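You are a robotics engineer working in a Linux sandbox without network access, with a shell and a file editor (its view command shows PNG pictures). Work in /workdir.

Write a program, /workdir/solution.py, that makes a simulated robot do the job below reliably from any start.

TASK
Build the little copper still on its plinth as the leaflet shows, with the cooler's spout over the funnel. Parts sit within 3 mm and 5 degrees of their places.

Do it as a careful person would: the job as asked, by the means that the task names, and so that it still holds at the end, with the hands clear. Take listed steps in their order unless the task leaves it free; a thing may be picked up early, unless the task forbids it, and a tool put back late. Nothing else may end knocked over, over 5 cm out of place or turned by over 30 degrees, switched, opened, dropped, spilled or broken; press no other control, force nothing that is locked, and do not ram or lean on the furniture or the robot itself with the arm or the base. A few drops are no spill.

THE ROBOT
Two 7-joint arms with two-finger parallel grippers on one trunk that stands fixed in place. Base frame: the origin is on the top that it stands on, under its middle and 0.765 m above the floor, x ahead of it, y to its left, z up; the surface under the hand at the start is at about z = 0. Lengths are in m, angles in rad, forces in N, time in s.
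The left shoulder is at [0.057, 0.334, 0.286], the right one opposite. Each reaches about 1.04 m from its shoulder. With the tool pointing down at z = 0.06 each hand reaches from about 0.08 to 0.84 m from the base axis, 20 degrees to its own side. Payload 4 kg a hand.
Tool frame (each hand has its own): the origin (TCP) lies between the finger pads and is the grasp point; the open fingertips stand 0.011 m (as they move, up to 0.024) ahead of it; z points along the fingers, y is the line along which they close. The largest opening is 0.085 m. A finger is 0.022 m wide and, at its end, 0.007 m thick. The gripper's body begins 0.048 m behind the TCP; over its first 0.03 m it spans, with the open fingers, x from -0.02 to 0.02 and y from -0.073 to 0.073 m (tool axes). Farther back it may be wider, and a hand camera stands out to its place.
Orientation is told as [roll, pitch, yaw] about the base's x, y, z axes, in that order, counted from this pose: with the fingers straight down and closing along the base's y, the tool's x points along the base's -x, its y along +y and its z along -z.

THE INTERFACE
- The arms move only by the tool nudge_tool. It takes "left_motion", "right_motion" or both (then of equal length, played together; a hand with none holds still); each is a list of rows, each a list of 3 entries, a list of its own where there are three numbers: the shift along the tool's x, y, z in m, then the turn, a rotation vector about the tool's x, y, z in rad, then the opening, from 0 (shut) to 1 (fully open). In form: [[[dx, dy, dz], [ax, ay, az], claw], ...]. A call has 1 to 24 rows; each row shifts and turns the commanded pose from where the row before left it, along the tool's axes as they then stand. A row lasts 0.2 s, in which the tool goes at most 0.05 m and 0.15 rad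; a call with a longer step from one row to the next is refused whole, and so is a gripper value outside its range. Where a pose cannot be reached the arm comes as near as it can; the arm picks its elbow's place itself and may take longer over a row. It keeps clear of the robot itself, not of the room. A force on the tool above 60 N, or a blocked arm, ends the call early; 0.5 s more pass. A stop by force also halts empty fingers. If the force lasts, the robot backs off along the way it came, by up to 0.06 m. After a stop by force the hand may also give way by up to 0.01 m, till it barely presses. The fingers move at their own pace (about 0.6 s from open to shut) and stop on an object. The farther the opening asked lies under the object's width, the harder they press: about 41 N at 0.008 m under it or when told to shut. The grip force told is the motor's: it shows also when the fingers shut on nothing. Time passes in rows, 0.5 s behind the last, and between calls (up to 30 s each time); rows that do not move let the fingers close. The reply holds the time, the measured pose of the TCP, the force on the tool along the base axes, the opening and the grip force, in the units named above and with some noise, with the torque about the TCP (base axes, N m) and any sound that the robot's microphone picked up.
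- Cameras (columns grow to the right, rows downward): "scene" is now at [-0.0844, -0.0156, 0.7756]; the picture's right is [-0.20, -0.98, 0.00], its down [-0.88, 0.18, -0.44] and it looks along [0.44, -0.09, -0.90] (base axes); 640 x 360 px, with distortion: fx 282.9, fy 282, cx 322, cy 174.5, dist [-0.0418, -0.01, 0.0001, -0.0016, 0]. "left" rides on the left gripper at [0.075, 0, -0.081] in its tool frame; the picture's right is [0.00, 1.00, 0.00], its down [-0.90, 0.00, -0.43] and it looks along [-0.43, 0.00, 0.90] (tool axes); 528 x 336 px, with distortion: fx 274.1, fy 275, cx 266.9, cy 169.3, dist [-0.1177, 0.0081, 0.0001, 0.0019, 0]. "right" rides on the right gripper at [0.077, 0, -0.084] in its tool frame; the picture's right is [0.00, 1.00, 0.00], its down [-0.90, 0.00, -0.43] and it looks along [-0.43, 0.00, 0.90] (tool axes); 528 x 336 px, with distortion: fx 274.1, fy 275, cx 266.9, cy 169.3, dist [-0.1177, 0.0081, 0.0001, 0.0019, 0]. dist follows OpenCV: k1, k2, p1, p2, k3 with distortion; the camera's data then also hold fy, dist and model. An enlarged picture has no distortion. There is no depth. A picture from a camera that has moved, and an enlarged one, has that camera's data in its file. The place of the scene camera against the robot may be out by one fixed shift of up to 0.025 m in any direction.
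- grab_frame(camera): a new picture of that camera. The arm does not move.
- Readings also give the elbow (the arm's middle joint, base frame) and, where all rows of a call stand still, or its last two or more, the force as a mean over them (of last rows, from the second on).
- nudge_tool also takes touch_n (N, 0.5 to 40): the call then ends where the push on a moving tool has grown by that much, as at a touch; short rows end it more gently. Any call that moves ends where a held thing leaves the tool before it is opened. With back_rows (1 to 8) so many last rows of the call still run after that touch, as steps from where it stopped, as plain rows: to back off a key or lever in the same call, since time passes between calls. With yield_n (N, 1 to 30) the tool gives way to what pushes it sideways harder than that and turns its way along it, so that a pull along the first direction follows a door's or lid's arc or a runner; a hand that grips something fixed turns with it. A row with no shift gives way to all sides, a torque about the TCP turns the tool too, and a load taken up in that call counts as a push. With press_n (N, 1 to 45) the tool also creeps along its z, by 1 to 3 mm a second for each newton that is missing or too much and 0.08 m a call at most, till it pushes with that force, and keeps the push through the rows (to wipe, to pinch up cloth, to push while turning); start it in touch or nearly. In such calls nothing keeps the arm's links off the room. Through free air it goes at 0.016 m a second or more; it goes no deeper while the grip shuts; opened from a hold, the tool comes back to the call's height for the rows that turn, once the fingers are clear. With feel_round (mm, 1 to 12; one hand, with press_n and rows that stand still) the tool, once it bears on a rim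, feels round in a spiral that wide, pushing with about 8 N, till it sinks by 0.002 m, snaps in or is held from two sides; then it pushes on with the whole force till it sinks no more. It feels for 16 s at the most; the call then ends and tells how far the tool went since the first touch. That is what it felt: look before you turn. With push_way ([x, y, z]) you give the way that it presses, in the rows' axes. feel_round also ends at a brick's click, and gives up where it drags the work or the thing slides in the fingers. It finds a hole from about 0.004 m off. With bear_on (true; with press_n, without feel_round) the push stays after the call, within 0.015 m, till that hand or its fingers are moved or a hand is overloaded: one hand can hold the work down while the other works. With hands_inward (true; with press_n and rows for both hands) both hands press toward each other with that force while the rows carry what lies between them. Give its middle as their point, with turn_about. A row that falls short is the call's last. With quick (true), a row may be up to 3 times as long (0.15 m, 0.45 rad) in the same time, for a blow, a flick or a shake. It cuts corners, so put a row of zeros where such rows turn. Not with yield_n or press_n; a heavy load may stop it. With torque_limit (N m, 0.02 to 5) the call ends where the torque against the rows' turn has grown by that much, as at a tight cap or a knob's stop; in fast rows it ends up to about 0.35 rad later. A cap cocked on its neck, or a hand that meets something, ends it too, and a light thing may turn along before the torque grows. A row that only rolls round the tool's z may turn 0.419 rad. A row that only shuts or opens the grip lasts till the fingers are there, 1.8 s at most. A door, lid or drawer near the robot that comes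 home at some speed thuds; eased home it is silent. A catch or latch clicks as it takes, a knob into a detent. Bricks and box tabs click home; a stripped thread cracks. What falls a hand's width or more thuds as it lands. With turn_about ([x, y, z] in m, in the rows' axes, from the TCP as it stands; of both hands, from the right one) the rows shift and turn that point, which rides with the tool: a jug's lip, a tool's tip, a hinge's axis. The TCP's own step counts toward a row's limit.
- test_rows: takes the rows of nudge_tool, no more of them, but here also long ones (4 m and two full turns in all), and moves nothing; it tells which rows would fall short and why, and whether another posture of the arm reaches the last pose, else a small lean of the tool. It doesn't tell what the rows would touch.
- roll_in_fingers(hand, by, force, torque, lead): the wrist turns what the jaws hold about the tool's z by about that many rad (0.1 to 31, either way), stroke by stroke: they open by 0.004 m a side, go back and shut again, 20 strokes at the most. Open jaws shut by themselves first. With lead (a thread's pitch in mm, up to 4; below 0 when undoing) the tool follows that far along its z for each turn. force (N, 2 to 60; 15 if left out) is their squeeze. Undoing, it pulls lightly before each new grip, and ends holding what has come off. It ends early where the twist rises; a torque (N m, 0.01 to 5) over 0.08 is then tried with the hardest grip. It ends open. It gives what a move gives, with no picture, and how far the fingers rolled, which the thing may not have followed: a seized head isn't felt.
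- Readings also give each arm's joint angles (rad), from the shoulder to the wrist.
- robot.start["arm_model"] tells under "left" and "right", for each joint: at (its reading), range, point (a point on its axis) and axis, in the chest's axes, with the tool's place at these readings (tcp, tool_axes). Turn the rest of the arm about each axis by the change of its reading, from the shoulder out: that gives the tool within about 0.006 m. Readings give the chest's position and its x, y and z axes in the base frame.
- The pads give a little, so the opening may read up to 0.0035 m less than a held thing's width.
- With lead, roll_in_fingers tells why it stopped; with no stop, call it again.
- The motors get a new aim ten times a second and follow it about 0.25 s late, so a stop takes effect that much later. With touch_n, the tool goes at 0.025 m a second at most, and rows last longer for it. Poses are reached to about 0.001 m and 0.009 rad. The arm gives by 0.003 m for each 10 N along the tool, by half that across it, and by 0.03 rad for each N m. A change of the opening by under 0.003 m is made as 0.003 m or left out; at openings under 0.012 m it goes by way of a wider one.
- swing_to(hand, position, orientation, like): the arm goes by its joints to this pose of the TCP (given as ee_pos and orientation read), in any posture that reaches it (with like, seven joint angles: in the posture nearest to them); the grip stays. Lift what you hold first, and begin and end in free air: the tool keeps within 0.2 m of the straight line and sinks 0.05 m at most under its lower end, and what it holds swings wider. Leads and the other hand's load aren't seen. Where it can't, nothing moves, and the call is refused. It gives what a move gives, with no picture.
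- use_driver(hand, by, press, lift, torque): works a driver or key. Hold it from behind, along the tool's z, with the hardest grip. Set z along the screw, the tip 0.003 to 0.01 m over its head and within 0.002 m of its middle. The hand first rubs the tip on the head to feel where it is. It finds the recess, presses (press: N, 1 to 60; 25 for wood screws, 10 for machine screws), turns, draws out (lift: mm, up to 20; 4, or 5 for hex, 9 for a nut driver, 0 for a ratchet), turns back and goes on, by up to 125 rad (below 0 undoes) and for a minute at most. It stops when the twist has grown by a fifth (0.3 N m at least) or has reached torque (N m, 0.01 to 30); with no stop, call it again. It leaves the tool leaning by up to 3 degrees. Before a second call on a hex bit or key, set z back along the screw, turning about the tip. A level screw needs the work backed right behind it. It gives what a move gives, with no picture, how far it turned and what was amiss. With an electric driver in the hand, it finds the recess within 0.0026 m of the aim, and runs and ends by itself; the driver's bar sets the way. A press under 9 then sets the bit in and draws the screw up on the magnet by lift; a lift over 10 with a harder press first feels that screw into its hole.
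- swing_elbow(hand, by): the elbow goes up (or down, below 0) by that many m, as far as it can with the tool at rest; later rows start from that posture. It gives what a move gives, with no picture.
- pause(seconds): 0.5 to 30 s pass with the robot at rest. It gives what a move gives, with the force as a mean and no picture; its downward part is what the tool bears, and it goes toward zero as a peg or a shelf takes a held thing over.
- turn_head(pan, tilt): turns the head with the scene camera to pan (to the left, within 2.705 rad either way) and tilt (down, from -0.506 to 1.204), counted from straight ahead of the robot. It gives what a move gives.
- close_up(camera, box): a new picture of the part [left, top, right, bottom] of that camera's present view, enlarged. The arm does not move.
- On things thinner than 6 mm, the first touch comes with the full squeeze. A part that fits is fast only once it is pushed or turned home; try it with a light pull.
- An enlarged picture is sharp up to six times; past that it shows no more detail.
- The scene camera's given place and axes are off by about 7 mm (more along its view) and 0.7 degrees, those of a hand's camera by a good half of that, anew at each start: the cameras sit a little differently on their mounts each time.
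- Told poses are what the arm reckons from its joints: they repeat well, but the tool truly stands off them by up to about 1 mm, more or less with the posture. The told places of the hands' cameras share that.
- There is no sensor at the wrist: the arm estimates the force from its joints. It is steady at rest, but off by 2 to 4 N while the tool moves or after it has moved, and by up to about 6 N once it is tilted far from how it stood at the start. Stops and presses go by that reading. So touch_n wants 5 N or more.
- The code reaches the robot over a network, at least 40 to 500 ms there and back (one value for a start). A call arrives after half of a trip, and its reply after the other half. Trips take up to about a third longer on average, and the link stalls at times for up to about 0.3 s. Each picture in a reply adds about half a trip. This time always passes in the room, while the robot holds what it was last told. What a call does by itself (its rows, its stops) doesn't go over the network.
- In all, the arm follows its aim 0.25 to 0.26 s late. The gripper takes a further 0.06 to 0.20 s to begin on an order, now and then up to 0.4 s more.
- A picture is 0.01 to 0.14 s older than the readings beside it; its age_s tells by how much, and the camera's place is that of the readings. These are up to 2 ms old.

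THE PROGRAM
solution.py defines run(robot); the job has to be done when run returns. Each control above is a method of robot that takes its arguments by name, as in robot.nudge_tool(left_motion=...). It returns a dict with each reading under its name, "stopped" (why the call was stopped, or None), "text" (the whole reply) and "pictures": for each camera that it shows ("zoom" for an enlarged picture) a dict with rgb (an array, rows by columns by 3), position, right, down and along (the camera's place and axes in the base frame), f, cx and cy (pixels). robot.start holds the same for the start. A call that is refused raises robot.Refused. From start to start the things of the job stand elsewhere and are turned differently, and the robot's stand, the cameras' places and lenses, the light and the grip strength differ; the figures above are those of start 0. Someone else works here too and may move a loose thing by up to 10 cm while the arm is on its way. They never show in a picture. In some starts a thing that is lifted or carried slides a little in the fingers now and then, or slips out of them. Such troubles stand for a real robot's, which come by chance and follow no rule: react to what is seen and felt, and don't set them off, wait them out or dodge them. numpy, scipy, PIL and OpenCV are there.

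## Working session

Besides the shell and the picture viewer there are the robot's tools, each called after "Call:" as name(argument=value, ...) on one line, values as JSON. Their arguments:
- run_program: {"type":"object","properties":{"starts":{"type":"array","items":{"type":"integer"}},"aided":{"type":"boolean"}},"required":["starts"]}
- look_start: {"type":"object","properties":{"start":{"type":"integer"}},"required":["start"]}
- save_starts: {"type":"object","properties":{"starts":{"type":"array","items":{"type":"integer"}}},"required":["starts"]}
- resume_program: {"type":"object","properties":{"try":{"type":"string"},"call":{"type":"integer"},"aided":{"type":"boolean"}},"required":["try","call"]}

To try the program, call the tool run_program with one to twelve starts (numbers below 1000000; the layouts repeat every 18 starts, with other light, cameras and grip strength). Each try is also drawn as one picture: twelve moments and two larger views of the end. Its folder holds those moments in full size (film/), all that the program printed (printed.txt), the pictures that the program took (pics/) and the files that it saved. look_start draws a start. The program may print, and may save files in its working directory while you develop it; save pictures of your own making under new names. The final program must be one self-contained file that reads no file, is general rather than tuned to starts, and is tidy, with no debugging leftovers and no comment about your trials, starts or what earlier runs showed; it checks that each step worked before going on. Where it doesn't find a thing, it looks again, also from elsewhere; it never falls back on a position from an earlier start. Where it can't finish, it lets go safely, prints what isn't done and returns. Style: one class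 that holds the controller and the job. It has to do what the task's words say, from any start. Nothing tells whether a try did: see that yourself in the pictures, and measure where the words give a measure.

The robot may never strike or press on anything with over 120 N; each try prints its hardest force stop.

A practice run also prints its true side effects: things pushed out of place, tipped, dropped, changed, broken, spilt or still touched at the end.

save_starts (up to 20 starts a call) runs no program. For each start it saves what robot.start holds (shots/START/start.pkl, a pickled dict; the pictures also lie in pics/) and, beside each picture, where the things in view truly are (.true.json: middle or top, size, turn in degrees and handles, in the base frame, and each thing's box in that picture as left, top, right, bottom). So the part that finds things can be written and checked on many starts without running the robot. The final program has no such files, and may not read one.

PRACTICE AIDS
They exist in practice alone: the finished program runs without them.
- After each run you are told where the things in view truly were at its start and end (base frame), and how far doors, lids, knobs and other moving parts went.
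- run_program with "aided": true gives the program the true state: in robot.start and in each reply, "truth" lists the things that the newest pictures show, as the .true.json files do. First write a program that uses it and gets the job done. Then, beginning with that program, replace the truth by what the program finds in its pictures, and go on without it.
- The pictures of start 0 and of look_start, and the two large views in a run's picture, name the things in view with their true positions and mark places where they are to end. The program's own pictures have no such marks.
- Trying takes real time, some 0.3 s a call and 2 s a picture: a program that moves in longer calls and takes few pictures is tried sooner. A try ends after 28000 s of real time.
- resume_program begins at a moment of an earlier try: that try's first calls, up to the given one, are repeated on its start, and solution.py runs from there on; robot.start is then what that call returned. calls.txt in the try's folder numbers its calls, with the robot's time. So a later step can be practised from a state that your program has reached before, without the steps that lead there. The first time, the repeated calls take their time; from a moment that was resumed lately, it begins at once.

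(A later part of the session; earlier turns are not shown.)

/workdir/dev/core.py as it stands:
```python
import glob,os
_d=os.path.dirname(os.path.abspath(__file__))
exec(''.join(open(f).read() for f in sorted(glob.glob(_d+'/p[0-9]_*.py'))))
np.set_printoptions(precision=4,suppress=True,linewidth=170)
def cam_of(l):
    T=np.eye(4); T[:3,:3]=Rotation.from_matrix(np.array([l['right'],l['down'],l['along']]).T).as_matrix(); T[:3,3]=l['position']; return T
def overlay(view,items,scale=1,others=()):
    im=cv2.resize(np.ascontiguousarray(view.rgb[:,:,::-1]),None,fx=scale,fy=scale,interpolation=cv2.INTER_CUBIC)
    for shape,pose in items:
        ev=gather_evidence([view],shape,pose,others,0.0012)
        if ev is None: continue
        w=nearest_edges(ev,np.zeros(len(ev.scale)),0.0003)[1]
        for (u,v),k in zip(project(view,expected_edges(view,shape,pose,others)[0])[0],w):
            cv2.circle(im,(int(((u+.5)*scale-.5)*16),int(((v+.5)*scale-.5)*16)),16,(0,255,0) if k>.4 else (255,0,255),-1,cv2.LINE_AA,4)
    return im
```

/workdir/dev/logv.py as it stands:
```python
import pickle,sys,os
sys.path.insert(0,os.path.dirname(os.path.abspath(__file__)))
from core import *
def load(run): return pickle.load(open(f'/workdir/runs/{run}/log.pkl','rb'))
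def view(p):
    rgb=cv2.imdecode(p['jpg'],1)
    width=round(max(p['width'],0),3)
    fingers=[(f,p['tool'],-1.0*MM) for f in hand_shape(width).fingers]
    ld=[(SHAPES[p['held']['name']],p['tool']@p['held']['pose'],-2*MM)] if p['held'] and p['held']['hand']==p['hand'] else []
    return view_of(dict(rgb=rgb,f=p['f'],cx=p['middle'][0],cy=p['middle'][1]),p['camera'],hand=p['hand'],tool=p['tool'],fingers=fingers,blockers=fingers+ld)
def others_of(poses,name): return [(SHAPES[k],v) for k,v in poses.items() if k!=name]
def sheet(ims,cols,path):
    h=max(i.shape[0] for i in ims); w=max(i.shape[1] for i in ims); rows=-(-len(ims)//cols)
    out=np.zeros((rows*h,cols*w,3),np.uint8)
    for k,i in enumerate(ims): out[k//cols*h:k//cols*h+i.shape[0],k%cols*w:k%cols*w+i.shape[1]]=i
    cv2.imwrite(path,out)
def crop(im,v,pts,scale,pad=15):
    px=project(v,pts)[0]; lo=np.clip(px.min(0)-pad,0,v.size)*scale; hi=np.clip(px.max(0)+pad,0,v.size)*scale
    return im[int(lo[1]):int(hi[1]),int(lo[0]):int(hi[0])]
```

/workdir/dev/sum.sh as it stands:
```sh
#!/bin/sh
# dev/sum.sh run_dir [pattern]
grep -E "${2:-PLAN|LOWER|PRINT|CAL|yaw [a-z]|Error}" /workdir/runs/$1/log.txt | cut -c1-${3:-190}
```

Call:
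run_program(starts=[1,2,3,5,11,12], aided=true)

```text
start 1: the program ran to its end; ended at 881 s after 492 calls; force stops 0; side effects: none; picture: runs/014_start1/film.png
truly, at the start (base frame, m): copper still plinth middle [0.281, -0.007, 0.015], turned -88.0 degrees; spirit lamp middle [0.205, 0.21, 0.019], turned -91.0 degrees; wick holder middle [0.25, 0.3, 0.023], turned 175.0 degrees; still stove middle [0.208, 0.359, 0.035], turned -91.0 degrees; still boiler middle [0.45, 0.312, 0.046], turned -31.0 degrees; still seal ring middle [0.309, 0.396, 0.012], turned 21.0 degrees; still column middle [0.297, 0.209, 0.031], turned -91.0 degrees; lavender basket middle [0.395, 0.215, 0.034], turned -91.0 degrees; still head middle [0.354, -0.224, 0.038], turned 85.0 degrees; lavender water flask middle [0.263, -0.209, 0.033], turned 100.0 degrees; tiny enamel funnel middle [0.151, -0.262, 0.015], turned 23.0 degrees; cooler pedestal middle [0.194, -0.347, 0.048], turned -91.0 degrees; little cooler tub middle [0.312, -0.381, 0.042], turned 47.0 degrees; cooling coil middle [0.271, -0.272, 0.045], turned -91.0 degrees; swan neck pipe middle [0.414, -0.279, 0.051], turned -91.0 degrees; still thermometer middle [0.294, 0.268, 0.02], turned -14.0 degrees
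truly, at the end (base frame, m): copper still plinth middle [0.281, -0.007, 0.015], turned -89.0 degrees; still stove middle [0.302, 0.058, 0.049], turned -164.0 degrees; still boiler middle [0.302, 0.057, 0.106], turned -75.0 degrees; still seal ring middle [0.301, 0.057, 0.13], turned -98.0 degrees; still column middle [0.302, 0.057, 0.157], turned -105.0 degrees; lavender basket middle [0.301, 0.056, 0.169], turned -119.0 degrees; still head middle [0.302, 0.057, 0.203], turned 117.0 degrees; lavender water flask middle [0.248, -0.083, 0.047], turned 99.0 degrees; tiny enamel funnel middle [0.247, -0.084, 0.075], turned 36.0 degrees; cooler pedestal middle [0.306, -0.081, 0.062], turned -45.0 degrees; little cooler tub middle [0.29, -0.082, 0.128], turned -88.0 degrees; cooling coil middle [0.307, -0.083, 0.143], turned -88.0 degrees; swan neck pipe middle [0.306, -0.014, 0.212], turned -88.0 degrees; still thermometer middle [0.304, 0.056, 0.251], turned 77.0 degrees
881 The still is built.
built 15 sim 881 real 1413

start 2: the program ran to its end; ended at 842 s after 443 calls; force stops 0; side effects: none; picture: runs/014_start2/film.png
truly, at the start (base frame, m): copper still plinth middle [0.275, 0.004, 0.015], turned -91.0 degrees; spirit lamp middle [0.164, 0.223, 0.018], turned -109.0 degrees; wick holder middle [0.229, 0.261, 0.023], turned 41.0 degrees; still stove middle [0.183, 0.395, 0.032], turned -60.0 degrees; still boiler middle [0.427, 0.404, 0.043], turned -33.0 degrees; still seal ring middle [0.298, 0.357, 0.013], turned -91.0 degrees; still column middle [0.319, 0.185, 0.031], turned -114.0 degrees; lavender basket middle [0.402, 0.25, 0.034], turned -177.0 degrees; still head middle [0.349, -0.21, 0.038], turned 99.0 degrees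; lavender water flask middle [0.268, -0.141, 0.028], turned -75.0 degrees; tiny enamel funnel middle [0.166, -0.217, 0.023], turned -46.0 degrees; cooler pedestal middle [0.211, -0.384, 0.048], turned -138.0 degrees; little cooler tub middle [0.314, -0.354, 0.042], turned -76.0 degrees; cooling coil middle [0.271, -0.272, 0.045], turned -91.0 degrees; swan neck pipe middle [0.414, -0.279, 0.051], turned -91.0 degrees; still thermometer middle [0.276, 0.282, 0.02], turned -91.0 degrees
truly, at the end (base frame, m): copper still plinth middle [0.275, 0.004, 0.015], turned -91.0 degrees; wick holder middle [0.299, 0.068, 0.049], turned 25.0 degrees; still stove middle [0.298, 0.068, 0.049], turned 119.0 degrees; still boiler middle [0.298, 0.067, 0.106], turned -126.0 degrees; still seal ring middle [0.297, 0.067, 0.13], turned -110.0 degrees; still column middle [0.298, 0.067, 0.157], turned -131.0 degrees; lavender basket middle [0.297, 0.066, 0.169], turned 152.0 degrees; still head middle [0.299, 0.066, 0.203], turned 142.0 degrees; lavender water flask middle [0.238, -0.071, 0.047], turned -37.0 degrees; tiny enamel funnel middle [0.238, -0.072, 0.075], turned -33.0 degrees; cooler pedestal middle [0.296, -0.072, 0.062], turned -79.0 degrees; little cooler tub middle [0.28, -0.072, 0.128], turned -92.0 degrees; cooling coil middle [0.297, -0.073, 0.143], turned -92.0 degrees; swan neck pipe middle [0.298, -0.004, 0.212], turned -91.0 degrees; still thermometer middle [0.3, 0.066, 0.251], turned -63.0 degrees
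842 The still is built.
built 15 sim 842 real 1425

start 3: the program ran to its end; ended at 794 s after 367 calls; force stops 0; side effects: none; picture: runs/014_start3/film.png
truly, at the start (base frame, m): copper still plinth middle [0.275, -0.046, 0.015], turned -91.0 degrees; spirit lamp middle [0.218, 0.126, 0.019], turned -145.0 degrees; wick holder middle [0.194, 0.213, 0.023], turned 149.0 degrees; still stove middle [0.202, 0.357, 0.033], turned -142.0 degrees; still boiler middle [0.449, 0.297, 0.046], turned 10.0 degrees; still seal ring middle [0.297, 0.307, 0.013], turned -91.0 degrees; still column middle [0.297, 0.159, 0.031], turned -91.0 degrees; lavender basket middle [0.367, 0.191, 0.034], turned -96.0 degrees; still head middle [0.237, -0.241, 0.038], turned 68.0 degrees; lavender water flask middle [0.121, -0.24, 0.018], turned -87.0 degrees; tiny enamel funnel middle [0.189, -0.319, 0.023], turned -91.0 degrees; cooler pedestal middle [0.205, -0.475, 0.022], turned -9.0 degrees; little cooler tub middle [0.352, -0.314, 0.042], turned -3.0 degrees; cooling coil middle [0.271, -0.322, 0.045], turned -91.0 degrees; swan neck pipe middle [0.414, -0.329, 0.051], turned -91.0 degrees; still thermometer middle [0.172, 0.271, 0.02], turned -57.0 degrees
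truly, at the end (base frame, m): copper still plinth middle [0.275, -0.046, 0.015], turned -91.0 degrees; spirit lamp middle [0.299, 0.019, 0.033], turned -161.0 degrees; wick holder middle [0.194, 0.213, 0.023], turned 149.0 degrees; still stove middle [0.202, 0.357, 0.033], turned -142.0 degrees; still boiler middle [0.449, 0.297, 0.046], turned 10.0 degrees; still seal ring middle [0.297, 0.307, 0.013], turned -91.0 degrees; still column middle [0.297, 0.159, 0.031], turned -91.0 degrees; lavender basket middle [0.367, 0.191, 0.034], turned -96.0 degrees; still head middle [0.237, -0.241, 0.038], turned 68.0 degrees; lavender water flask middle [0.359, 0.263, 0.026], turned -91.0 degrees; tiny enamel funnel middle [0.189, -0.319, 0.023], turned -91.0 degrees; cooler pedestal middle [0.205, -0.475, 0.022], turned -9.0 degrees; little cooler tub middle [0.352, -0.314, 0.042], turned -3.0 degrees; cooling coil middle [0.271, -0.322, 0.045], turned -91.0 degrees; swan neck pipe middle [0.414, -0.329, 0.051], turned -91.0 degrees; still thermometer middle [0.172, 0.271, 0.02], turned -57.0 degrees
285 the right hand finds no free way
320 the left hand finds no free way
418 the right hand finds no free way
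535 the right hand finds no free way
569 the left hand finds no free way
664 the right hand finds no free way
778 the right hand finds no free way
794 Not built in: flask, wick, funnel, stove, pedestal, boiler, tub, seal, coil, column, basket, head, pipe, thermometer
built 1 sim 794 real 1280

start 5: the program ran to its end; ended at 410 s after 162 calls; force stops 0; side effects: none; picture: runs/014_start5/film.png
truly, at the start (base frame, m): copper still plinth middle [0.277, 0.019, 0.015], turned -84.0 degrees; spirit lamp middle [0.212, 0.228, 0.019], turned -91.0 degrees; wick holder middle [0.18, 0.288, 0.023], turned -145.0 degrees; still stove middle [0.196, 0.376, 0.035], turned -108.0 degrees; still boiler middle [0.392, 0.399, 0.046], turned -63.0 degrees; still seal ring middle [0.278, 0.364, 0.013], turned 8.0 degrees; still column middle [0.466, 0.292, 0.029], turned 96.0 degrees; lavender basket middle [0.386, 0.266, 0.034], turned -157.0 degrees; still head middle [0.331, -0.204, 0.038], turned -91.0 degrees; lavender water flask middle [0.247, -0.192, 0.033], turned 54.0 degrees; tiny enamel funnel middle [0.137, -0.308, 0.011], turned 68.0 degrees; cooler pedestal middle [0.198, -0.425, 0.022], turned -164.0 degrees; little cooler tub middle [0.319, -0.39, 0.043], turned 149.0 degrees; cooling coil middle [0.146, -0.195, 0.042], turned 89.0 degrees; swan neck pipe middle [0.414, -0.279, 0.051], turned -91.0 degrees; still thermometer middle [0.326, 0.296, 0.02], turned -85.0 degrees
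truly, at the end (base frame, m): copper still plinth middle [0.277, 0.019, 0.015], turned -84.0 degrees; spirit lamp middle [0.293, 0.085, 0.033], turned -99.0 degrees; wick holder middle [0.293, 0.085, 0.049], turned -153.0 degrees; still stove middle [0.196, 0.376, 0.035], turned -108.0 degrees; still boiler middle [0.392, 0.399, 0.046], turned -63.0 degrees; still seal ring middle [0.278, 0.364, 0.013], turned 8.0 degrees; still column middle [0.466, 0.292, 0.029], turned 96.0 degrees; lavender basket middle [0.386, 0.266, 0.034], turned -157.0 degrees; still head middle [0.331, -0.204, 0.038], turned -91.0 degrees; lavender water flask middle [0.248, -0.059, 0.047], turned 59.0 degrees; tiny enamel funnel middle [0.137, -0.31, 0.011], turned 70.0 degrees; cooler pedestal middle [0.198, -0.425, 0.022], turned -164.0 degrees; little cooler tub middle [0.319, -0.39, 0.043], turned 149.0 degrees; cooling coil middle [0.146, -0.195, 0.042], turned 89.0 degrees; swan neck pipe middle [0.414, -0.279, 0.051], turned -91.0 degrees; still thermometer middle [0.326, 0.296, 0.02], turned -85.0 degrees
376 the funnel does not come free
378 the left arm fell short of where it was sent
380 the left arm fell short of where it was sent
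383 the left arm fell short of where it was sent
386 the left arm fell short of where it was sent
390 the left arm fell short of where it was sent
393 the left arm fell short of where it was sent
410 Not built in: funnel, stove, pedestal, boiler, tub, seal, coil, column, basket, head, pipe, thermometer
built 3 sim 410 real 875

start 11: the program ran to its end; ended at 1389 s after 684 calls; force stops 0; side effects: none; picture: runs/014_start11/film.png
truly, at the start (base frame, m): copper still plinth middle [0.304, 0.002, 0.015], turned 71.0 degrees; spirit lamp middle [0.232, 0.222, 0.019], turned -72.0 degrees; wick holder middle [0.213, 0.328, 0.023], turned 4.0 degrees; still stove middle [0.201, 0.407, 0.031], turned -167.0 degrees; still boiler middle [0.43, 0.352, 0.046], turned -138.0 degrees; still seal ring middle [0.318, 0.355, 0.013], turned -92.0 degrees; still column middle [0.315, 0.207, 0.031], turned -92.0 degrees; lavender basket middle [0.449, 0.24, 0.034], turned -1.0 degrees; still head middle [0.327, -0.199, 0.038], turned -89.0 degrees; lavender water flask middle [0.182, -0.213, 0.033], turned 6.0 degrees; tiny enamel funnel middle [0.188, -0.269, 0.023], turned -89.0 degrees; cooler pedestal middle [0.255, -0.195, 0.048], turned 8.0 degrees; little cooler tub middle [0.237, -0.359, 0.042], turned 74.0 degrees; cooling coil middle [0.356, -0.372, 0.045], turned 89.0 degrees; swan neck pipe middle [0.413, -0.271, 0.051], turned -89.0 degrees; still thermometer middle [0.374, 0.22, 0.02], turned -111.0 degrees
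truly, at the end (base frame, m): copper still plinth middle [0.304, 0.002, 0.015], turned 71.0 degrees; still stove middle [0.263, -0.053, 0.049], turned 85.0 degrees; still boiler middle [0.264, -0.053, 0.106], turned 156.0 degrees; still seal ring middle [0.264, -0.053, 0.13], turned -158.0 degrees; still column middle [0.264, -0.053, 0.157], turned -126.0 degrees; lavender basket middle [0.264, -0.054, 0.169], turned -50.0 degrees; still head middle [0.264, -0.052, 0.203], turned -63.0 degrees; lavender water flask middle [0.362, 0.061, 0.047], turned 46.0 degrees; tiny enamel funnel middle [0.363, 0.061, 0.075], turned -60.0 degrees; cooler pedestal middle [0.308, 0.081, 0.062], turned 50.0 degrees; little cooler tub middle [0.323, 0.076, 0.129], turned 71.0 degrees; cooling coil middle [0.309, 0.082, 0.143], turned 71.0 degrees; swan neck pipe middle [0.29, -0.331, 0.016], turned 107.0 degrees; still thermometer middle [0.374, 0.22, 0.02], turned -111.0 degrees
266 the wick slipped out of the fingers
287 the left hand finds no free way
645 the right arm fell short of where it was sent
1003 the pipe does not go in
1019 something is in the way of the pipe
1056 the left hand finds no free way
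1125 no grip can take the pipe
1232 no grip can take the pipe
1284 the left hand finds no free way
1353 no grip can take the pipe
1389 Not built in: pipe, thermometer
built 13 sim 1389 real 2019

start 12: the program ran to its end; ended at 4631 s after 1651 calls; force stops 0; side effects: none; picture: runs/014_start12/film.png
truly, at the start (base frame, m): copper still plinth middle [0.268, 0.015, 0.015], turned -87.0 degrees; spirit lamp middle [0.205, 0.21, 0.019], turned -91.0 degrees; wick holder middle [0.137, 0.311, 0.012], turned -46.0 degrees; still stove middle [0.179, 0.381, 0.033], turned -156.0 degrees; still boiler middle [0.466, 0.341, 0.043], turned -63.0 degrees; still seal ring middle [0.297, 0.357, 0.013], turned -91.0 degrees; still column middle [0.297, 0.209, 0.031], turned -91.0 degrees; lavender basket middle [0.395, 0.215, 0.034], turned -91.0 degrees; still head middle [0.31, -0.188, 0.038], turned 53.0 degrees; lavender water flask middle [0.171, -0.171, 0.033], turned -69.0 degrees; tiny enamel funnel middle [0.374, -0.271, 0.023], turned 176.0 degrees; cooler pedestal middle [0.202, -0.298, 0.048], turned -80.0 degrees; little cooler tub middle [0.314, -0.353, 0.042], turned -76.0 degrees; cooling coil middle [0.271, -0.272, 0.045], turned -91.0 degrees; swan neck pipe middle [0.414, -0.279, 0.051], turned -91.0 degrees; still thermometer middle [0.32, 0.273, 0.02], turned -144.0 degrees
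truly, at the end (base frame, m): copper still plinth middle [0.268, 0.015, 0.015], turned -87.0 degrees; spirit lamp middle [0.286, 0.082, 0.033], turned -102.0 degrees; wick holder middle [0.37, -0.216, 0.02], turned 53.0 degrees; still stove middle [0.371, 0.312, 0.035], turned -158.0 degrees; still boiler middle [0.466, 0.341, 0.043], turned -63.0 degrees; still seal ring middle [0.297, 0.357, 0.013], turned -91.0 degrees; still column middle [0.297, 0.209, 0.031], turned -91.0 degrees; lavender basket middle [0.395, 0.215, 0.034], turned -91.0 degrees; still head middle [0.311, -0.188, 0.038], turned 53.0 degrees; lavender water flask middle [0.236, -0.062, 0.047], turned -50.0 degrees; tiny enamel funnel middle [0.374, -0.271, 0.023], turned 176.0 degrees; cooler pedestal middle [0.202, -0.298, 0.048], turned -80.0 degrees; little cooler tub middle [0.314, -0.354, 0.042], turned -76.0 degrees; cooling coil middle [0.272, -0.272, 0.045], turned -91.0 degrees; swan neck pipe middle [0.414, -0.279, 0.051], turned -91.0 degrees; still thermometer middle [0.32, 0.273, 0.02], turned -144.0 degrees
355 the right hand finds no free way
3095 the left arm fell short of where it was sent
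4631 Not built in: wick, funnel, stove, pedestal, boiler, tub, seal, coil, column, basket, head, pipe, thermometer
built 2 sim 4631 real 7352
```

```bash
cd /workdir
dev/sum.sh 014_start3 "PLAN|LOWER|PRINT|SHORT|Error" 220 | head -24; echo; grep -n "" runs/014_start3/log.txt | awk '$2>235 && $2<322' | cut -c1-200
```

```text
 110.5 c49 PLAN lamp right cost 1.6 w 40 open 56 lean 0>0 goal [298.22  18.63  21.99] real 510
 178.3 c72   move r 1 touch SHORT stopped in row 4 (right hand): the force on the tool changed by as much as  z 55.4 err [-0.39 -0.13  6.02] [-1.17 -0.94 -2.7 ] F [-0.3  0.5  2.7] w 39.6/28 [0.524, 0.75, -0.665, 1.901, 0
 178.3 c72  LOWER lamp above 0.0 lateral [-0.39 -0.13] F [-0.3  0.5  2.7] truth d [-0.47 -0.66  0.05] tilt 0 yaw -161.0
 181.9 c76 PLAN flask left cost 1.0 w 36 open 52 lean 0>0 goal [385.67 262.34  25.98] real 654
 253.3 c98   move l 1 touch SHORT stopped in row 6 (left hand): the force on the tool changed by as much as w z 42.4 err [-0.05  0.07  6.44] [-2.54 -1.31 -2.08] F [-1.3 -2.   0.4] w 35.2/25 [0.129, 0.538, -0.106, 2.269, 
 253.3 c98  LOWER flask above 0.4 lateral [-0.05  0.07] F [-1.3 -2.   0.4] truth d [0.64 0.38 0.4 ] tilt 90 yaw -91.0
 256.9 c101 PLAN flask right cost 3.2 w 36 open 52 lean 15>75 goal [ 238.35 -120.42   21.97] real 730
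 284.6 c113 PRINT the right hand finds no free way
 293.7 c121   move r 1 touch SHORT stopped in row 6 (right hand): the force on the tool changed by as much as  z 43.8 err [ 0.06 -0.2   6.21] [-0.   -0.11  2.19] F [1.1 0.2 0.7] w 35.2/25 [0.883, 1.208, -0.906, 1.049, 1.
 293.7 c121  LOWER flask above 0.2 lateral [ 0.06 -0.2 ] F [1.1 0.2 0.7] truth d [1.26 0.   0.22] tilt 90 yaw -90.0
 320.4 c133 PRINT the left hand finds no free way
 387.5 c168 PLAN flask right cost 3.2 w 36 open 52 lean 15>75 goal [ 237.83 -120.4    21.89] real 869
 418.5 c179 PRINT the right hand finds no free way
 427.8 c187   move r 1 touch SHORT stopped in row 6 (right hand): the force on the tool changed by as much as  z 43.7 err [0.26 0.36 6.22] [ 0.57 -1.   -5.94] F [ 1.2 -0.4  1.2] w 35.2/27 [0.922, 1.162, -0.77, 1.058, 1.0
 427.8 c187  LOWER flask above 0.2 lateral [0.26 0.36] F [ 1.2 -0.4  1.2] truth d [ 1.17 -0.41  0.23] tilt 90 yaw -91.0
 505.0 c226 PLAN flask right cost 3.2 w 36 open 52 lean 14>75 goal [ 237.86 -120.52   21.88] real 994
 534.6 c237 PRINT the right hand finds no free way
 543.5 c245   move r 1 touch SHORT stopped in row 6 (right hand): the force on the tool changed by as much as  z 44.1 err [-0.71  0.27  6.16] [-0.01 -0.31  1.69] F [0.9 0.  1.5] w 35.2/24 [0.967, 1.124, -0.635, 1.056, 0.
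 543.5 c245  LOWER flask above 0.2 lateral [-0.71  0.27] F [0.9 0.  1.5] truth d [ 0.59 -1.02  0.17] tilt 90 yaw -91.0
 568.7 c257 PRINT the left hand finds no free way
 634.9 c292 PLAN flask right cost 3.2 w 36 open 52 lean 14>75 goal [ 237.87 -120.34   21.79] real 1123
 663.6 c303 PRINT the right hand finds no free way
 672.5 c311   move r 1 touch SHORT stopped in row 6 (right hand): the force on the tool changed by as much as  z 44.2 err [0.36 0.79 6.24] [ 0.7   2.14 -0.65] F [1.7 0.  1.4] w 35.2/27 [0.918, 1.171, -0.791, 1.045, 1.056
 672.5 c311  LOWER flask above 0.2 lateral [0.36 0.79] F [1.7 0.  1.4] truth d [ 1.58 -0.09  0.24] tilt 90 yaw -91.0

89: 236.1 c86   move l 1 touch ok z 33.0 err [ 0.44  0.37 -0.53] [ 0.1  -3.44  4.05] F [ 0.4 -0.8  1.3] w 52.4/0 
90: 237.6 c87   move l 2  ok z 33.9 err [-0.46 -0.33  0.37] [-0.39  5.54 -4.95] F [-2.   0.1  2.2] w 35.2/24 
91: 239.0 c88   move l 1  ok z 49.6 err [-0.26 -0.33  0.07] [-2.39  5.44 -4.94] F [-2.  -0.5 -0.7] w 35.2/24 
92: 240.2 c89   move l 1  ok z 92.9 err [ 0.44  0.57 -0.63] [-1.9  -3.56  4.05] F [-2.  -1.3 -0.3] w 35.2/24 
93: 240.2 c90   look l #28 f 563
94: 240.2 c90  held flask sup 0.81 n 145 [-0.53 -0.24 -0.05] [0.   0.   0.24] truth d [ 1.32 -0.22  0.31] tilt 91 yaw -88.0
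95: 246.8 c92   move l 23  ok z 76.8 err [-0.43 -0.92  0.  ] [2.1  3.4  0.23] F [-1.2  0.4 -0.9] w 35.2/25 
96: 246.8 c93   look l #29 f 561
97: 246.8 c93  held flask sup 0.85 n 145 [-0.13  0.01  0.16] [ 0.   -0.02  0.08] truth d [-0.03  0.14  0.75] tilt 90 yaw -90.0
98: 247.9 c94   move l 1  ok z 67.1 err [0.05 0.07 0.14] [3.46 3.69 0.07] F [-1.1 -0.1  0.6] w 35.2/25 
99: 248.9 c95   move l 1 touch ok z 58.1 err [-0.35  0.27  0.14] [-4.53 -3.32 -0.08] F [-0.2 -0.2 -1.5] w 35.2/24 
100: 250.5 c96   move l 1 touch ok z 49.9 err [ 0.65 -0.03 -0.06] [-2.54 -1.31 -2.08] F [-0.6 -0.5  0.4] w 35.2/25 
101: 251.5 c97   move l 1 touch ok z 43.9 err [-0.45  0.07 -0.06] [-2.54 -1.31 -2.08] F [-1.6 -1.3 -0.2] w 35.2/24 
102: 253.3 c98   move l 1 touch SHORT stopped in row 6 (left hand): the force on the tool changed by as much as w z 42.4 err [-0.05  0.07  6.44] [-2.54 -1.31 -2.08] F [-1.3 -2.   0.4] w 35.2/25 [0.129
103: 253.3 c98  LOWER flask above 0.4 lateral [-0.05  0.07] F [-1.3 -2.   0.4] truth d [0.64 0.38 0.4 ] tilt 90 yaw -91.0
104: 254.5 c99   move l 2  ok z 42.4 err [0.16 0.04 0.07] [-1.93 -1.   -1.58] F [-1.1 -2.2 -0.4] w 44.5/0 
105: 255.7 c100   move l 1  ok z 62.3 err [-0.43  0.4  -0.07] [-1.35 -0.7   0.89] F [-2.4 -1.   0.4] w 44.5/0 
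106: 256.9 c101   move l 1  ok z 113.1 err [ 0.14 -0.23  0.73] [-1.35 -0.7  -1.11] F [-1.   0.3 -1.8] w 44.5/0 
107: 256.9 c101 PLAN flask right cost 3.2 w 36 open 52 lean 15>75 goal [ 238.35 -120.42   21.97] real 730
108: 264.5 c102   move l 19  ok z 360.4 err [-1.  -1.5  0.4] [3.6  0.24 5.  ] F [-1.  -0.3  1.5] w 44.5/0 
109: 275.0 c104   move r 37  ok z 112.5 err [-0.92  0.4   0.64] [ 3.84 -0.88  4.6 ] F [1.8 0.8 1.8] w 52.0/0 
110: 275.0 c105   look r #30 f 212
111: 275.0 c105  unmoved boiler 0.67/333, seal 0.79/377, column 0.77/380, basket 0.71/366
112: 275.0 c106   look r #31 f 580
113: 275.0 c106  loose flask sup 0.76 n 247 [ 0.56 -1.19 -0.4 ] [ 0.   -0.01 -0.13] tilt 90.1 truth d [ 0.2  -0.81  0.01] tilt 90 yaw -90.0
114: 276.5 c107   move r 1  ok z 102.0 err [-0.17  0.07  0.2 ] [ 3.84 -0.71  6.82] F [0.  0.  0.5] w 52.0/0 
115: 279.0 c108   move r 1 touch ok z 55.4 err [ 0.24 -0.49 -0.05] [ 1.9  -0.72 -2.71] F [ 1.6 -1.3  0.4] w 52.0/0 
116: 280.4 c109   move r 1 touch ok z 43.8 err [ 0.02  0.85 -0.07] [ 3.83 -0.73 -2.18] F [ 1.7 -0.8  1.3] w 52.0/0 
117: 281.9 c110   move r 2  ok z 43.9 err [ 0.02 -0.25  0.03] [-4.85  0.31 -0.53] F [ 1.1 -0.5  0.6] w 35.2/25 
118: 283.4 c111   move r 1  ok z 59.9 err [-0.08  0.05  0.03] [-2.92  0.3  -0.01] F [ 1.6 -0.2 -1.2] w 35.2/25 
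119: 284.6 c112   move r 1  ok z 104.8 err [-0.98  0.65  0.93] [-0.02  0.29 -0.23] F [ 1.4 -0.5 -2.2] w 35.2/25 
120: 284.6 c113   look r #32 f 569
121: 284.6 c113  held flask sup 0.81 n 205 [-0.33 -0.71 -0.25] [-0.03 -0.01 -0.11] truth d [ 0.02 -0.68  0.57] tilt 90 yaw -90.0
122: 284.6 c113 PRINT the right hand finds no free way
123: 284.6 c114   look r #33 f 569
124: 284.6 c114  held flask sup 0.83 n 204 [-0.02 -0.01  0.01] [-0.01 -0.03 -0.04] truth d [0.16 0.08 0.08] tilt 90 yaw -90.0
125: 287.3 c115   move r 5  ok z 78.2 err [-0.04  0.11 -0.38] [-0.    0.45  1.78] F [ 2.4 -0.4 -1.9] w 35.2/25 
126: 287.3 c116   look r #34 f 570
127: 287.3 c116  held flask sup 0.81 n 204 [-0.   -0.01  0.01] [-0.01 -0.03 -0.02] truth d [ 0.64 -0.39  0.32] tilt 90 yaw -90.0
128: 288.4 c117   move r 1  ok z 68.8 err [ 0.16 -0.7   0.21] [-0.01 -2.11  2.19] F [ 1.2 -0.1 -0.8] w 35.2/25 
129: 289.5 c118   move r 1 touch ok z 59.5 err [ 0.36  0.2  -0.09] [-0.   -0.11  2.19] F [ 1.2  0.6 -1.1] w 35.2/25 
130: 290.9 c119   move r 1 touch ok z 51.5 err [-0.24  0.5  -0.09] [-0.   -0.11  2.19] F [1.8 1.4 0.5] w 35.2/24 
131: 291.9 c120   move r 1 touch ok z 45.7 err [ 0.16 -0.4   0.11] [-0.   -0.11  2.19] F [-0.1  0.7 -0.2] w 35.2/25 
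132: 293.7 c121   move r 1 touch SHORT stopped in row 6 (right hand): the force on the tool changed by as much as  z 43.8 err [ 0.06 -0.2   6.21] [-0.   -0.11  2.19] F [1.1 0.2 0.7] w 35.2/25 [0.883, 
133: 293.7 c121  LOWER flask above 0.2 lateral [ 0.06 -0.2 ] F [1.1 0.2 0.7] truth d [1.26 0.   0.22] tilt 90 yaw -90.0
134: 294.9 c122   move r 2  ok z 43.7 err [-0.02 -0.01 -0.18] [-0.   -0.08  1.68] F [1.3 0.4 0.3] w 44.5/0 
135: 296.1 c123   move r 1  ok z 63.6 err [-0.43  0.33  0.51] [ 1.92 -1.07  1.69] F [ 2.1 -0.4 -1.8] w 44.5/0 
136: 297.3 c124   move r 1  ok z 110.9 err [-0.68 -0.89 -0.48] [ 2.89 -1.08 -6.05] F [ 1.2 -0.3 -1.1] w 44.5/0 
137: 299.5 c125   move r 1  ok z 178.9 err [0.07 0.09 0.2 ] [ 2.02 -0.76 -4.23] F [ 1.  -0.6 -4.3] w 44.5/0 
138: 302.6 c126   move r 1  ok z 379.6 err [ 0.03 -0.27 -0.4 ] [ 1.41 -0.53 -2.96] F [ 2.   0.9 -0.3] w 44.5/0 
139: 311.5 c128   move l 1  ok z 381.0 err [ 0.1 -0.6  1. ] [ 4.25 -0.83  3.5 ] F [-0.7 -0.8 -0.5] w 44.5/0 
140: 316.6 c130   move l 14  ok z 295.2 err [ 1.07 -0.11  0.25] [0.9  1.78 3.65] F [ 0.1 -0.6  1.2] w 85.2/0 
141: 316.6 c131   look l #35 f 370
142: 320.4 c132   move l 15  ok z 294.9 err [ 0.22 -0.35 -0.05] [-0.98  0.21  1.64] F [-1.2 -0.1  1.2] w 85.2/0 
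143: 320.4 c133   look l #36 f 370
144: 320.4 c133 PRINT the left hand finds no free way
145: 321.8 c134   move l 1  ok z 381.0 err [-0.11  0.76  1.  ] [-0.89 -0.83  3.15] F [-0.6 -2.2 -0.2] w 85.2/0 
```

```bash
cd /workdir && grep -n "" runs/014_start5/log.txt | awk '$2>330' | cut -c1-260 | head -40
```

```text
147: 351.7 c134   move r 29  ok z 360.2 err [ 0.1 -0.6  0.2] [ 3.23 -1.59  2.  ] F [ 0.2  1.5 -1.2] w 32.5/0 
148: 363.4 c136   move l 38  ok z 95.0 err [ 0.05 -0.27  2.87] [-2.83  1.68  1.68] F [ 0.  -0.3 -1. ] w 48.5/0 
149: 363.4 c137   look l #38 f 212
150: 363.4 c137  unmoved pedestal 0.60/289, coil 0.56/639
151: 363.4 c138   look l #39 f 579
152: 363.4 c138  loose funnel sup 0.85 n 174 [-0.35  1.43  0.01] [-0.03  0.07 -0.05] tilt 59.0 truth d [-0.71 -0.56 -0.11] tilt 59 yaw 68.0
153: 366.4 c139   move l 1  ok z 83.8 err [ 0.23 -0.04  0.26] [-2.23  0.46  2.49] F [ 0.3 -0.4 -0.5] w 48.5/0 
154: 369.2 c140   move l 1 touch ok z 43.0 err [-0.11 -0.03  0.51] [-2.23  0.46  2.49] F [-1.  -0.5 -1.2] w 48.5/0 
155: 371.0 c141   move l 1 touch ok z 32.9 err [ 0.06 -0.2   0.67] [-2.23  0.46  2.49] F [ 0.1 -0.9 -1.3] w 48.5/0 
156: 372.9 c142   move l 2  ok z 32.9 err [ 0.06 -0.4   0.67] [-3.95  0.47  2.52] F [0.  0.  1.7] w 31.9/39 
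157: 374.6 c143   move l 1  ok z 43.3 err [-0.14 -0.3  -4.93] [-3.95  0.47  2.52] F [-0.1  0.2 -2.7] w 31.9/39 
158: 375.6 c144   move l 1  SHORT None z 43.3 err [ -0.14  -0.3  -48.93] [-3.95  0.47  2.52] F [-0.1  0.3 -2.7] w 31.9/38 [1.035, 1.196, -0.461, 0.916, -0.115, 1.183, -1.204]
159: 375.6 c144 PRINT the funnel does not come free
160: 375.6 c145   look l #40 f 574
161: 375.6 c145  held funnel sup 0.79 n 155 [ 0.91 -0.54  0.42] [-0.   -0.03 -0.35] truth d [-0.91 -0.46 -0.11] tilt 59 yaw 69.0
162: 378.0 c146   move l 5  SHORT None z 43.3 err [  0.38   0.1  -25.43] [3.16 0.94 5.26] F [-0.1  0.5 -2.6] w 31.9/39 [1.035, 1.196, -0.461, 0.916, -0.115, 1.183, -1.204]
163: 378.0 c146 PRINT the left arm fell short of where it was sent
164: 378.0 c147   look l #41 f 574
165: 378.0 c147  held funnel sup 0.82 n 152 [ 0.11 -0.02 -0.11] [-0.    0.08 -0.24] truth d [-0.77 -0.44 -0.07] tilt 59 yaw 69.0
166: 380.5 c148   move l 5  SHORT None z 43.3 err [  0.5    0.08 -25.39] [ 5.31 -0.15  8.86] F [ 0.   0.4 -2.7] w 31.9/39 [1.035, 1.196, -0.461, 0.916, -0.115, 1.183, -1.204]
167: 380.5 c148 PRINT the left arm fell short of where it was sent
168: 380.5 c149   look l #42 f 574
169: 380.5 c149  held funnel sup 0.84 n 152 [ 0.06  0.   -0.09] [-0.    0.05 -0.16] truth d [-0.67 -0.44 -0.03] tilt 59 yaw 69.0
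170: 383.3 c150   move l 5  SHORT None z 43.3 err [  0.58   0.05 -25.34] [ 6.79 -0.77 11.35] F [-0.1  0.3 -2.7] w 31.9/39 [1.035, 1.196, -0.461, 0.916, -0.115, 1.183, -1.204]
171: 383.3 c150 PRINT the left arm fell short of where it was sent
172: 383.3 c151   look l #43 f 574
173: 383.3 c151  held funnel sup 0.84 n 151 [ 0.05  0.   -0.07] [-0.    0.   -0.11] truth d [-0.59 -0.44  0.01] tilt 59 yaw 69.0
174: 386.3 c152   move l 5  SHORT None z 43.3 err [  0.66   0.03 -25.3 ] [ 7.79 -0.63 13.01] F [-0.1  0.3 -2.8] w 31.9/39 [1.035, 1.196, -0.461, 0.916, -0.115, 1.183, -1.204]
175: 386.3 c152 PRINT the left arm fell short of where it was sent
176: 386.3 c153   look l #44 f 574
177: 386.3 c153  held funnel sup 0.87 n 151 [ 0.03 -0.01 -0.05] [-0.    0.04 -0.07] truth d [-0.54 -0.43  0.04] tilt 59 yaw 69.0
178: 389.5 c154   move l 5  SHORT None z 43.3 err [  0.7    0.03 -25.28] [ 8.44 -1.26 14.12] F [ 0.   0.4 -2.8] w 31.9/39 [1.035, 1.196, -0.461, 0.916, -0.115, 1.183, -1.204]
179: 389.5 c154 PRINT the left arm fell short of where it was sent
180: 389.5 c155   look l #45 f 574
181: 389.5 c155  held funnel sup 0.86 n 151 [ 0.02  0.01 -0.04] [-0.    0.01 -0.05] truth d [-0.5  -0.43  0.06] tilt 59 yaw 70.0
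182: 392.9 c156   move l 5  SHORT None z 43.3 err [  0.74   0.01 -25.25] [ 8.9  -1.35 14.88] F [-0.2  0.3 -2.7] w 31.9/40 [1.035, 1.196, -0.461, 0.916, -0.115, 1.183, -1.204]
183: 392.9 c156 PRINT the left arm fell short of where it was sent
184: 394.7 c157   move l 1 touch SHORT stopped in row 1 (left hand): the force on the tool changed by as much as w z 32.8 err [ 0.2  -0.2   4.25] [0. 0. 0.] F [-0.8  0.4  0.2] w 31.9/39 [1.037, 1.211, -0.459, 0.916, -0.115, 1.169, -1.196]
185: 396.3 c158   move l 2  ok z 32.8 err [ 0.1  -0.2   0.06] [0. 0. 0.] F [-0.6 -0.1  0. ] w 40.9/0 
186: 397.8 c159   move l 1  ok z 50.1 err [ 0.26 -0.25  0.23] [0. 0. 0.] F [ 0.3 -1.3 -0.6] w 40.9/0 
```

```bash
cd /workdir && dev/sum.sh 014_start11 "PLAN|LOWER|PRINT|SHORT None|Error|IDENT" 230 | sed -e 's/truth d/T/' | cut -c1-230; grep -n "" runs/014_start11/log.txt | awk '$2>255 && $2<272' | cut -c1-200
```

```text
 112.0 c50 IDENT ['lamp', 'flask', 'wick', 'funnel', 'stove', 'pedestal', 'boiler', 'tub', 'seal', 'coil', 'column', 'basket', 'head', 'pipe', 'thermometer'] -> {'wick': [0.213, 0.328, 0.008], 'lamp': [0.232, 0.222, 0.008], 'therm
 112.0 c50 PLAN lamp right cost 1.8 w 40 open 56 lean 0>0 goal [263.15 -52.48  21.97] real 432
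 181.5 c72  LOWER lamp above 0.3 lateral [-0.09  0.03] F [-0.5 -2.   0.3] T [-0.12 -0.36  0.34] tilt 0 yaw -91.0
 185.3 c76 PLAN flask left cost 0.5 w 36 open 52 lean 0>0 goal [362.21  62.06  21.95] real 498
 228.6 c99  LOWER flask above 0.1 lateral [-0.19  0.27] F [0.6 2.6 2. ] T [-0.    1.08  0.02] tilt 0 yaw 47.0
 232.4 c103 PLAN wick right cost 3.3 w 24 open 40 lean 0>0 goal [264.14 -52.03  34.01] real 552
 266.0 c117 PRINT the wick slipped out of the fingers
 286.6 c126 PRINT the left hand finds no free way
 355.6 c161 IDENT ['wick'] -> {'wick': [0.239, 0.282, 0.008]} real 676
 355.6 c161 PLAN wick right cost 3.6 w 24 open 40 lean 0>0 goal [264.7  -52.15  34.04] real 677
 397.7 c181  LOWER wick above 0.6 lateral [-0.86  0.17] F [-1.   0.   1.1] T [-0.95  0.16  0.1 ] tilt 0 yaw -25.0
 401.7 c185 PLAN funnel left cost 0.9 w 32 open 48 lean 0>0 goal [362.35  61.48  59.9 ] real 727
 445.7 c208  LOWER funnel above 0.5 lateral [0.15 0.53] F [-1.1  1.2  4.6] T [-0.72  0.68 -0.07] tilt 0 yaw -60.0
 449.8 c212 PLAN stove left cost 0.8 w 58 open 74 lean 24>30 goal [263.38 -52.79  22.03] real 788
 483.6 c232  LOWER stove above 0.6 lateral [0.07 0.48] F [0.9 0.4 2.4] T [0.47 1.03 0.21] tilt 0 yaw 85.0
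 487.3 c236 PLAN pedestal right cost 0.5 w 52 open 68 lean 15>15 goal [307.53  80.4   21.9 ] real 840
 526.1 c257  LOWER pedestal above 0.9 lateral [-0.07  0.23] F [ 0.4 -2.1  0.2] T [-0.41 -0.42  0.84] tilt 1 yaw 50.0
 530.1 c261 PLAN boiler left cost 0.0 w 46 open 62 lean 0>0 goal [263.42 -52.42  68.05] real 894
 573.8 c289  LOWER boiler above 1.2 lateral [0.25 0.09] F [-1.9  0.5  0.2] T [-0.42  0.59  0.77] tilt 0 yaw 156.0
 591.6 c297 PLAN tub right cost 0.8 w 58 open 74 lean 15>15 goal [308.44  80.75  94.94] real 972
 628.4 c317  LOWER tub above 0.7 lateral [-0.61  0.09] F [-0.3 -1.1  0. ] T [-1.01 -0.13  0.13] tilt 0 yaw 72.0
 635.2 c323 PLAN seal left cost 4.4 w 56 open 72 lean 15>15 goal [263.91 -53.46 125.54] real 1028
 645.3 c325   move r 28  SHORT None z 357.5 err [19.4  8.5 -2.5] [ -7.08  -1.69 -21.  ] F [ 0.3 -1.6 -0.8] w 85.3/0 [-3.063, -0.36, -1.567, 1.6, -0.36, 1.538, 2.009]
 645.3 c325 PRINT the right arm fell short of where it was sent
 717.4 c360 IDENT [] -> {} real 1105
 717.4 c360 PLAN seal left cost 4.4 w 56 open 72 lean 15>15 goal [264.43 -53.73 125.6 ] real 1106
 759.2 c381  LOWER seal above 0.1 lateral [-0.18 -0.28] F [0.4 0.5 2.3] T [-0.07  1.18  0.18] tilt 0 yaw -158.0
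 777.6 c389 PLAN coil right cost 0.3 w 19 open 35 lean 0>0 goal [309.39  80.57 105.88] real 1179
 813.2 c409  LOWER coil above 0.1 lateral [ 0.1  -0.01] F [-0.9  1.5  0.8] T [ 0.44 -0.04  0.27] tilt 1 yaw 71.0
 820.7 c415 PLAN column left cost 0.2 w 54 open 70 lean 0>0 goal [264.11 -53.54 134.6 ] real 1240
 859.0 c437  LOWER column above -0.4 lateral [-0.37  0.42] F [0.1 3.2 3.6] T [0.22 1.07 0.21] tilt 0 yaw -125.0
 862.8 c441 PLAN basket left cost 0.8 w 12 open 28 lean 0>0 goal [264.04 -54.64 143.1 ] real 1298
 892.5 c461  LOWER basket above 0.4 lateral [ 0.36 -0.56] F [-0.2  0.9  2.2] T [-0.09  0.83 -0.01] tilt 0 yaw -50.0
 896.5 c465 PLAN head right cost 0.2 w 19 open 35 lean 0>0 goal [263.51 -53.77 173.59] real 1345
 933.7 c487  LOWER head above 0.2 lateral [0.64 0.25] F [-0.5 -1.7  0.6] T [ 0.12 -0.56  0.27] tilt 0 yaw -62.0
 937.5 c491 PLAN pipe right cost 0.2 w 11 open 27 lean 6>6 goal [287.8   13.97 169.22] real 1411
 980.1 c519  LOWER pipe above 2.8 lateral [0.62 0.41] F [ 1.9 -2.  -0.1] T [-0.05 -0.21  2.09] tilt 0 yaw 72.0
 991.0 c529  LOWER pipe above 2.6 lateral [-0.23  0.26] F [ 1.4 -2.8  0.5] T [ 0.01 -1.02  1.8 ] tilt 0 yaw 72.0
1001.9 c539  LOWER pipe above 3.0 lateral [0.45 0.6 ] F [ 0.  -2.1  0.4] T [ 0.7  -0.61  2.18] tilt 0 yaw 72.0
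1003.4 c540 PRINT the pipe does not go in
1015.7 c548  LOWER pipe above 9.6 lateral [ 0.14 -0.24] F [-0.2  0.2  0.3] T [2.07 0.69 1.74] tilt 2 yaw -88.0
1018.9 c549 PRINT something is in the way of the pipe
1035.0 c558  LOWER pipe above -3.9 lateral [ 1.22 -0.2 ] F [ 3.2 -1.9  5.6] T [ 1.96 -2.32 -1.91] tilt 3 yaw 135.0
1056.4 c570 PRINT the left hand finds no free way
1125.3 c605 IDENT ['pipe'] -> {'pipe': [0.25, -0.343, 0.018]} real 1692
1125.3 c605 PRINT no grip can take the pipe
1231.9 c640 IDENT [] -> {} real 1821
1231.9 c640 PRINT no grip can take the pipe
1283.6 c648 PRINT the left hand finds no free way
1353.1 c683 IDENT [] -> {} real 1957
1353.1 c683 PRINT no grip can take the pipe
1388.7 c684 PRINT Not built in: pipe, thermometer
119: 255.1 c110   move r 1  ok z 104.9 err [0.45 1.16 0.83] [ 0.    0.   -5.57] F [ 1.7 -0.3 -0.6] w 40.5/0 
120: 257.7 c111   move r 1 touch ok z 56.4 err [-0.25  0.66  0.33] [-2.44 -1.42  3.43] F [ 0.8 -0.8 -0.4] w 40.5/0 
121: 259.4 c112   move r 1 touch ok z 43.5 err [-0.25 -0.34 -0.57] [-2.44 -1.42  3.43] F [ 0.3  0.3 -0.4] w 40.5/0 
122: 260.9 c113   move r 2  ok z 44.5 err [-0.35 -0.24  0.43] [-2.44 -1.42  3.43] F [ 0.   0.9 -1.4] w 24.0/30 
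123: 262.4 c114   move r 1  ok z 59.9 err [-0.25 -0.44 -0.17] [-2.44 -1.42  3.43] F [ 2.  -0.7 -0.9] w 24.0/30 
124: 263.7 c115   move r 1  ok z 104.3 err [-0.85  0.46  0.23] [ 0.78  2.9  -0.57] F [ 0.9  0.7 -1.4] w 24.0/29 
125: 263.7 c116   look r #34 f 572
126: 263.7 c116  held wick sup 0.84 n 102 [-0.83 -0.05 -0.54] [-0.01  0.11  0.  ] truth d [1.23 0.01 0.9 ] tilt 0 yaw 3.0
127: 266.0 c117 PRINT the wick slipped out of the fingers
128: 268.2 c118   move r 1  ok z 210.1 err [-0.59  0.36  0.3 ] [0. 0. 0.] F [ 0.6 -1.2 -2.1] w 15.7/0 
129: 270.0 c119   move r 1  ok z 380.2 err [ 0.46 -0.15  0.2 ] [0.67 1.88 0.01] F [ 1.9  0.  -0.2] w 15.7/0 
```

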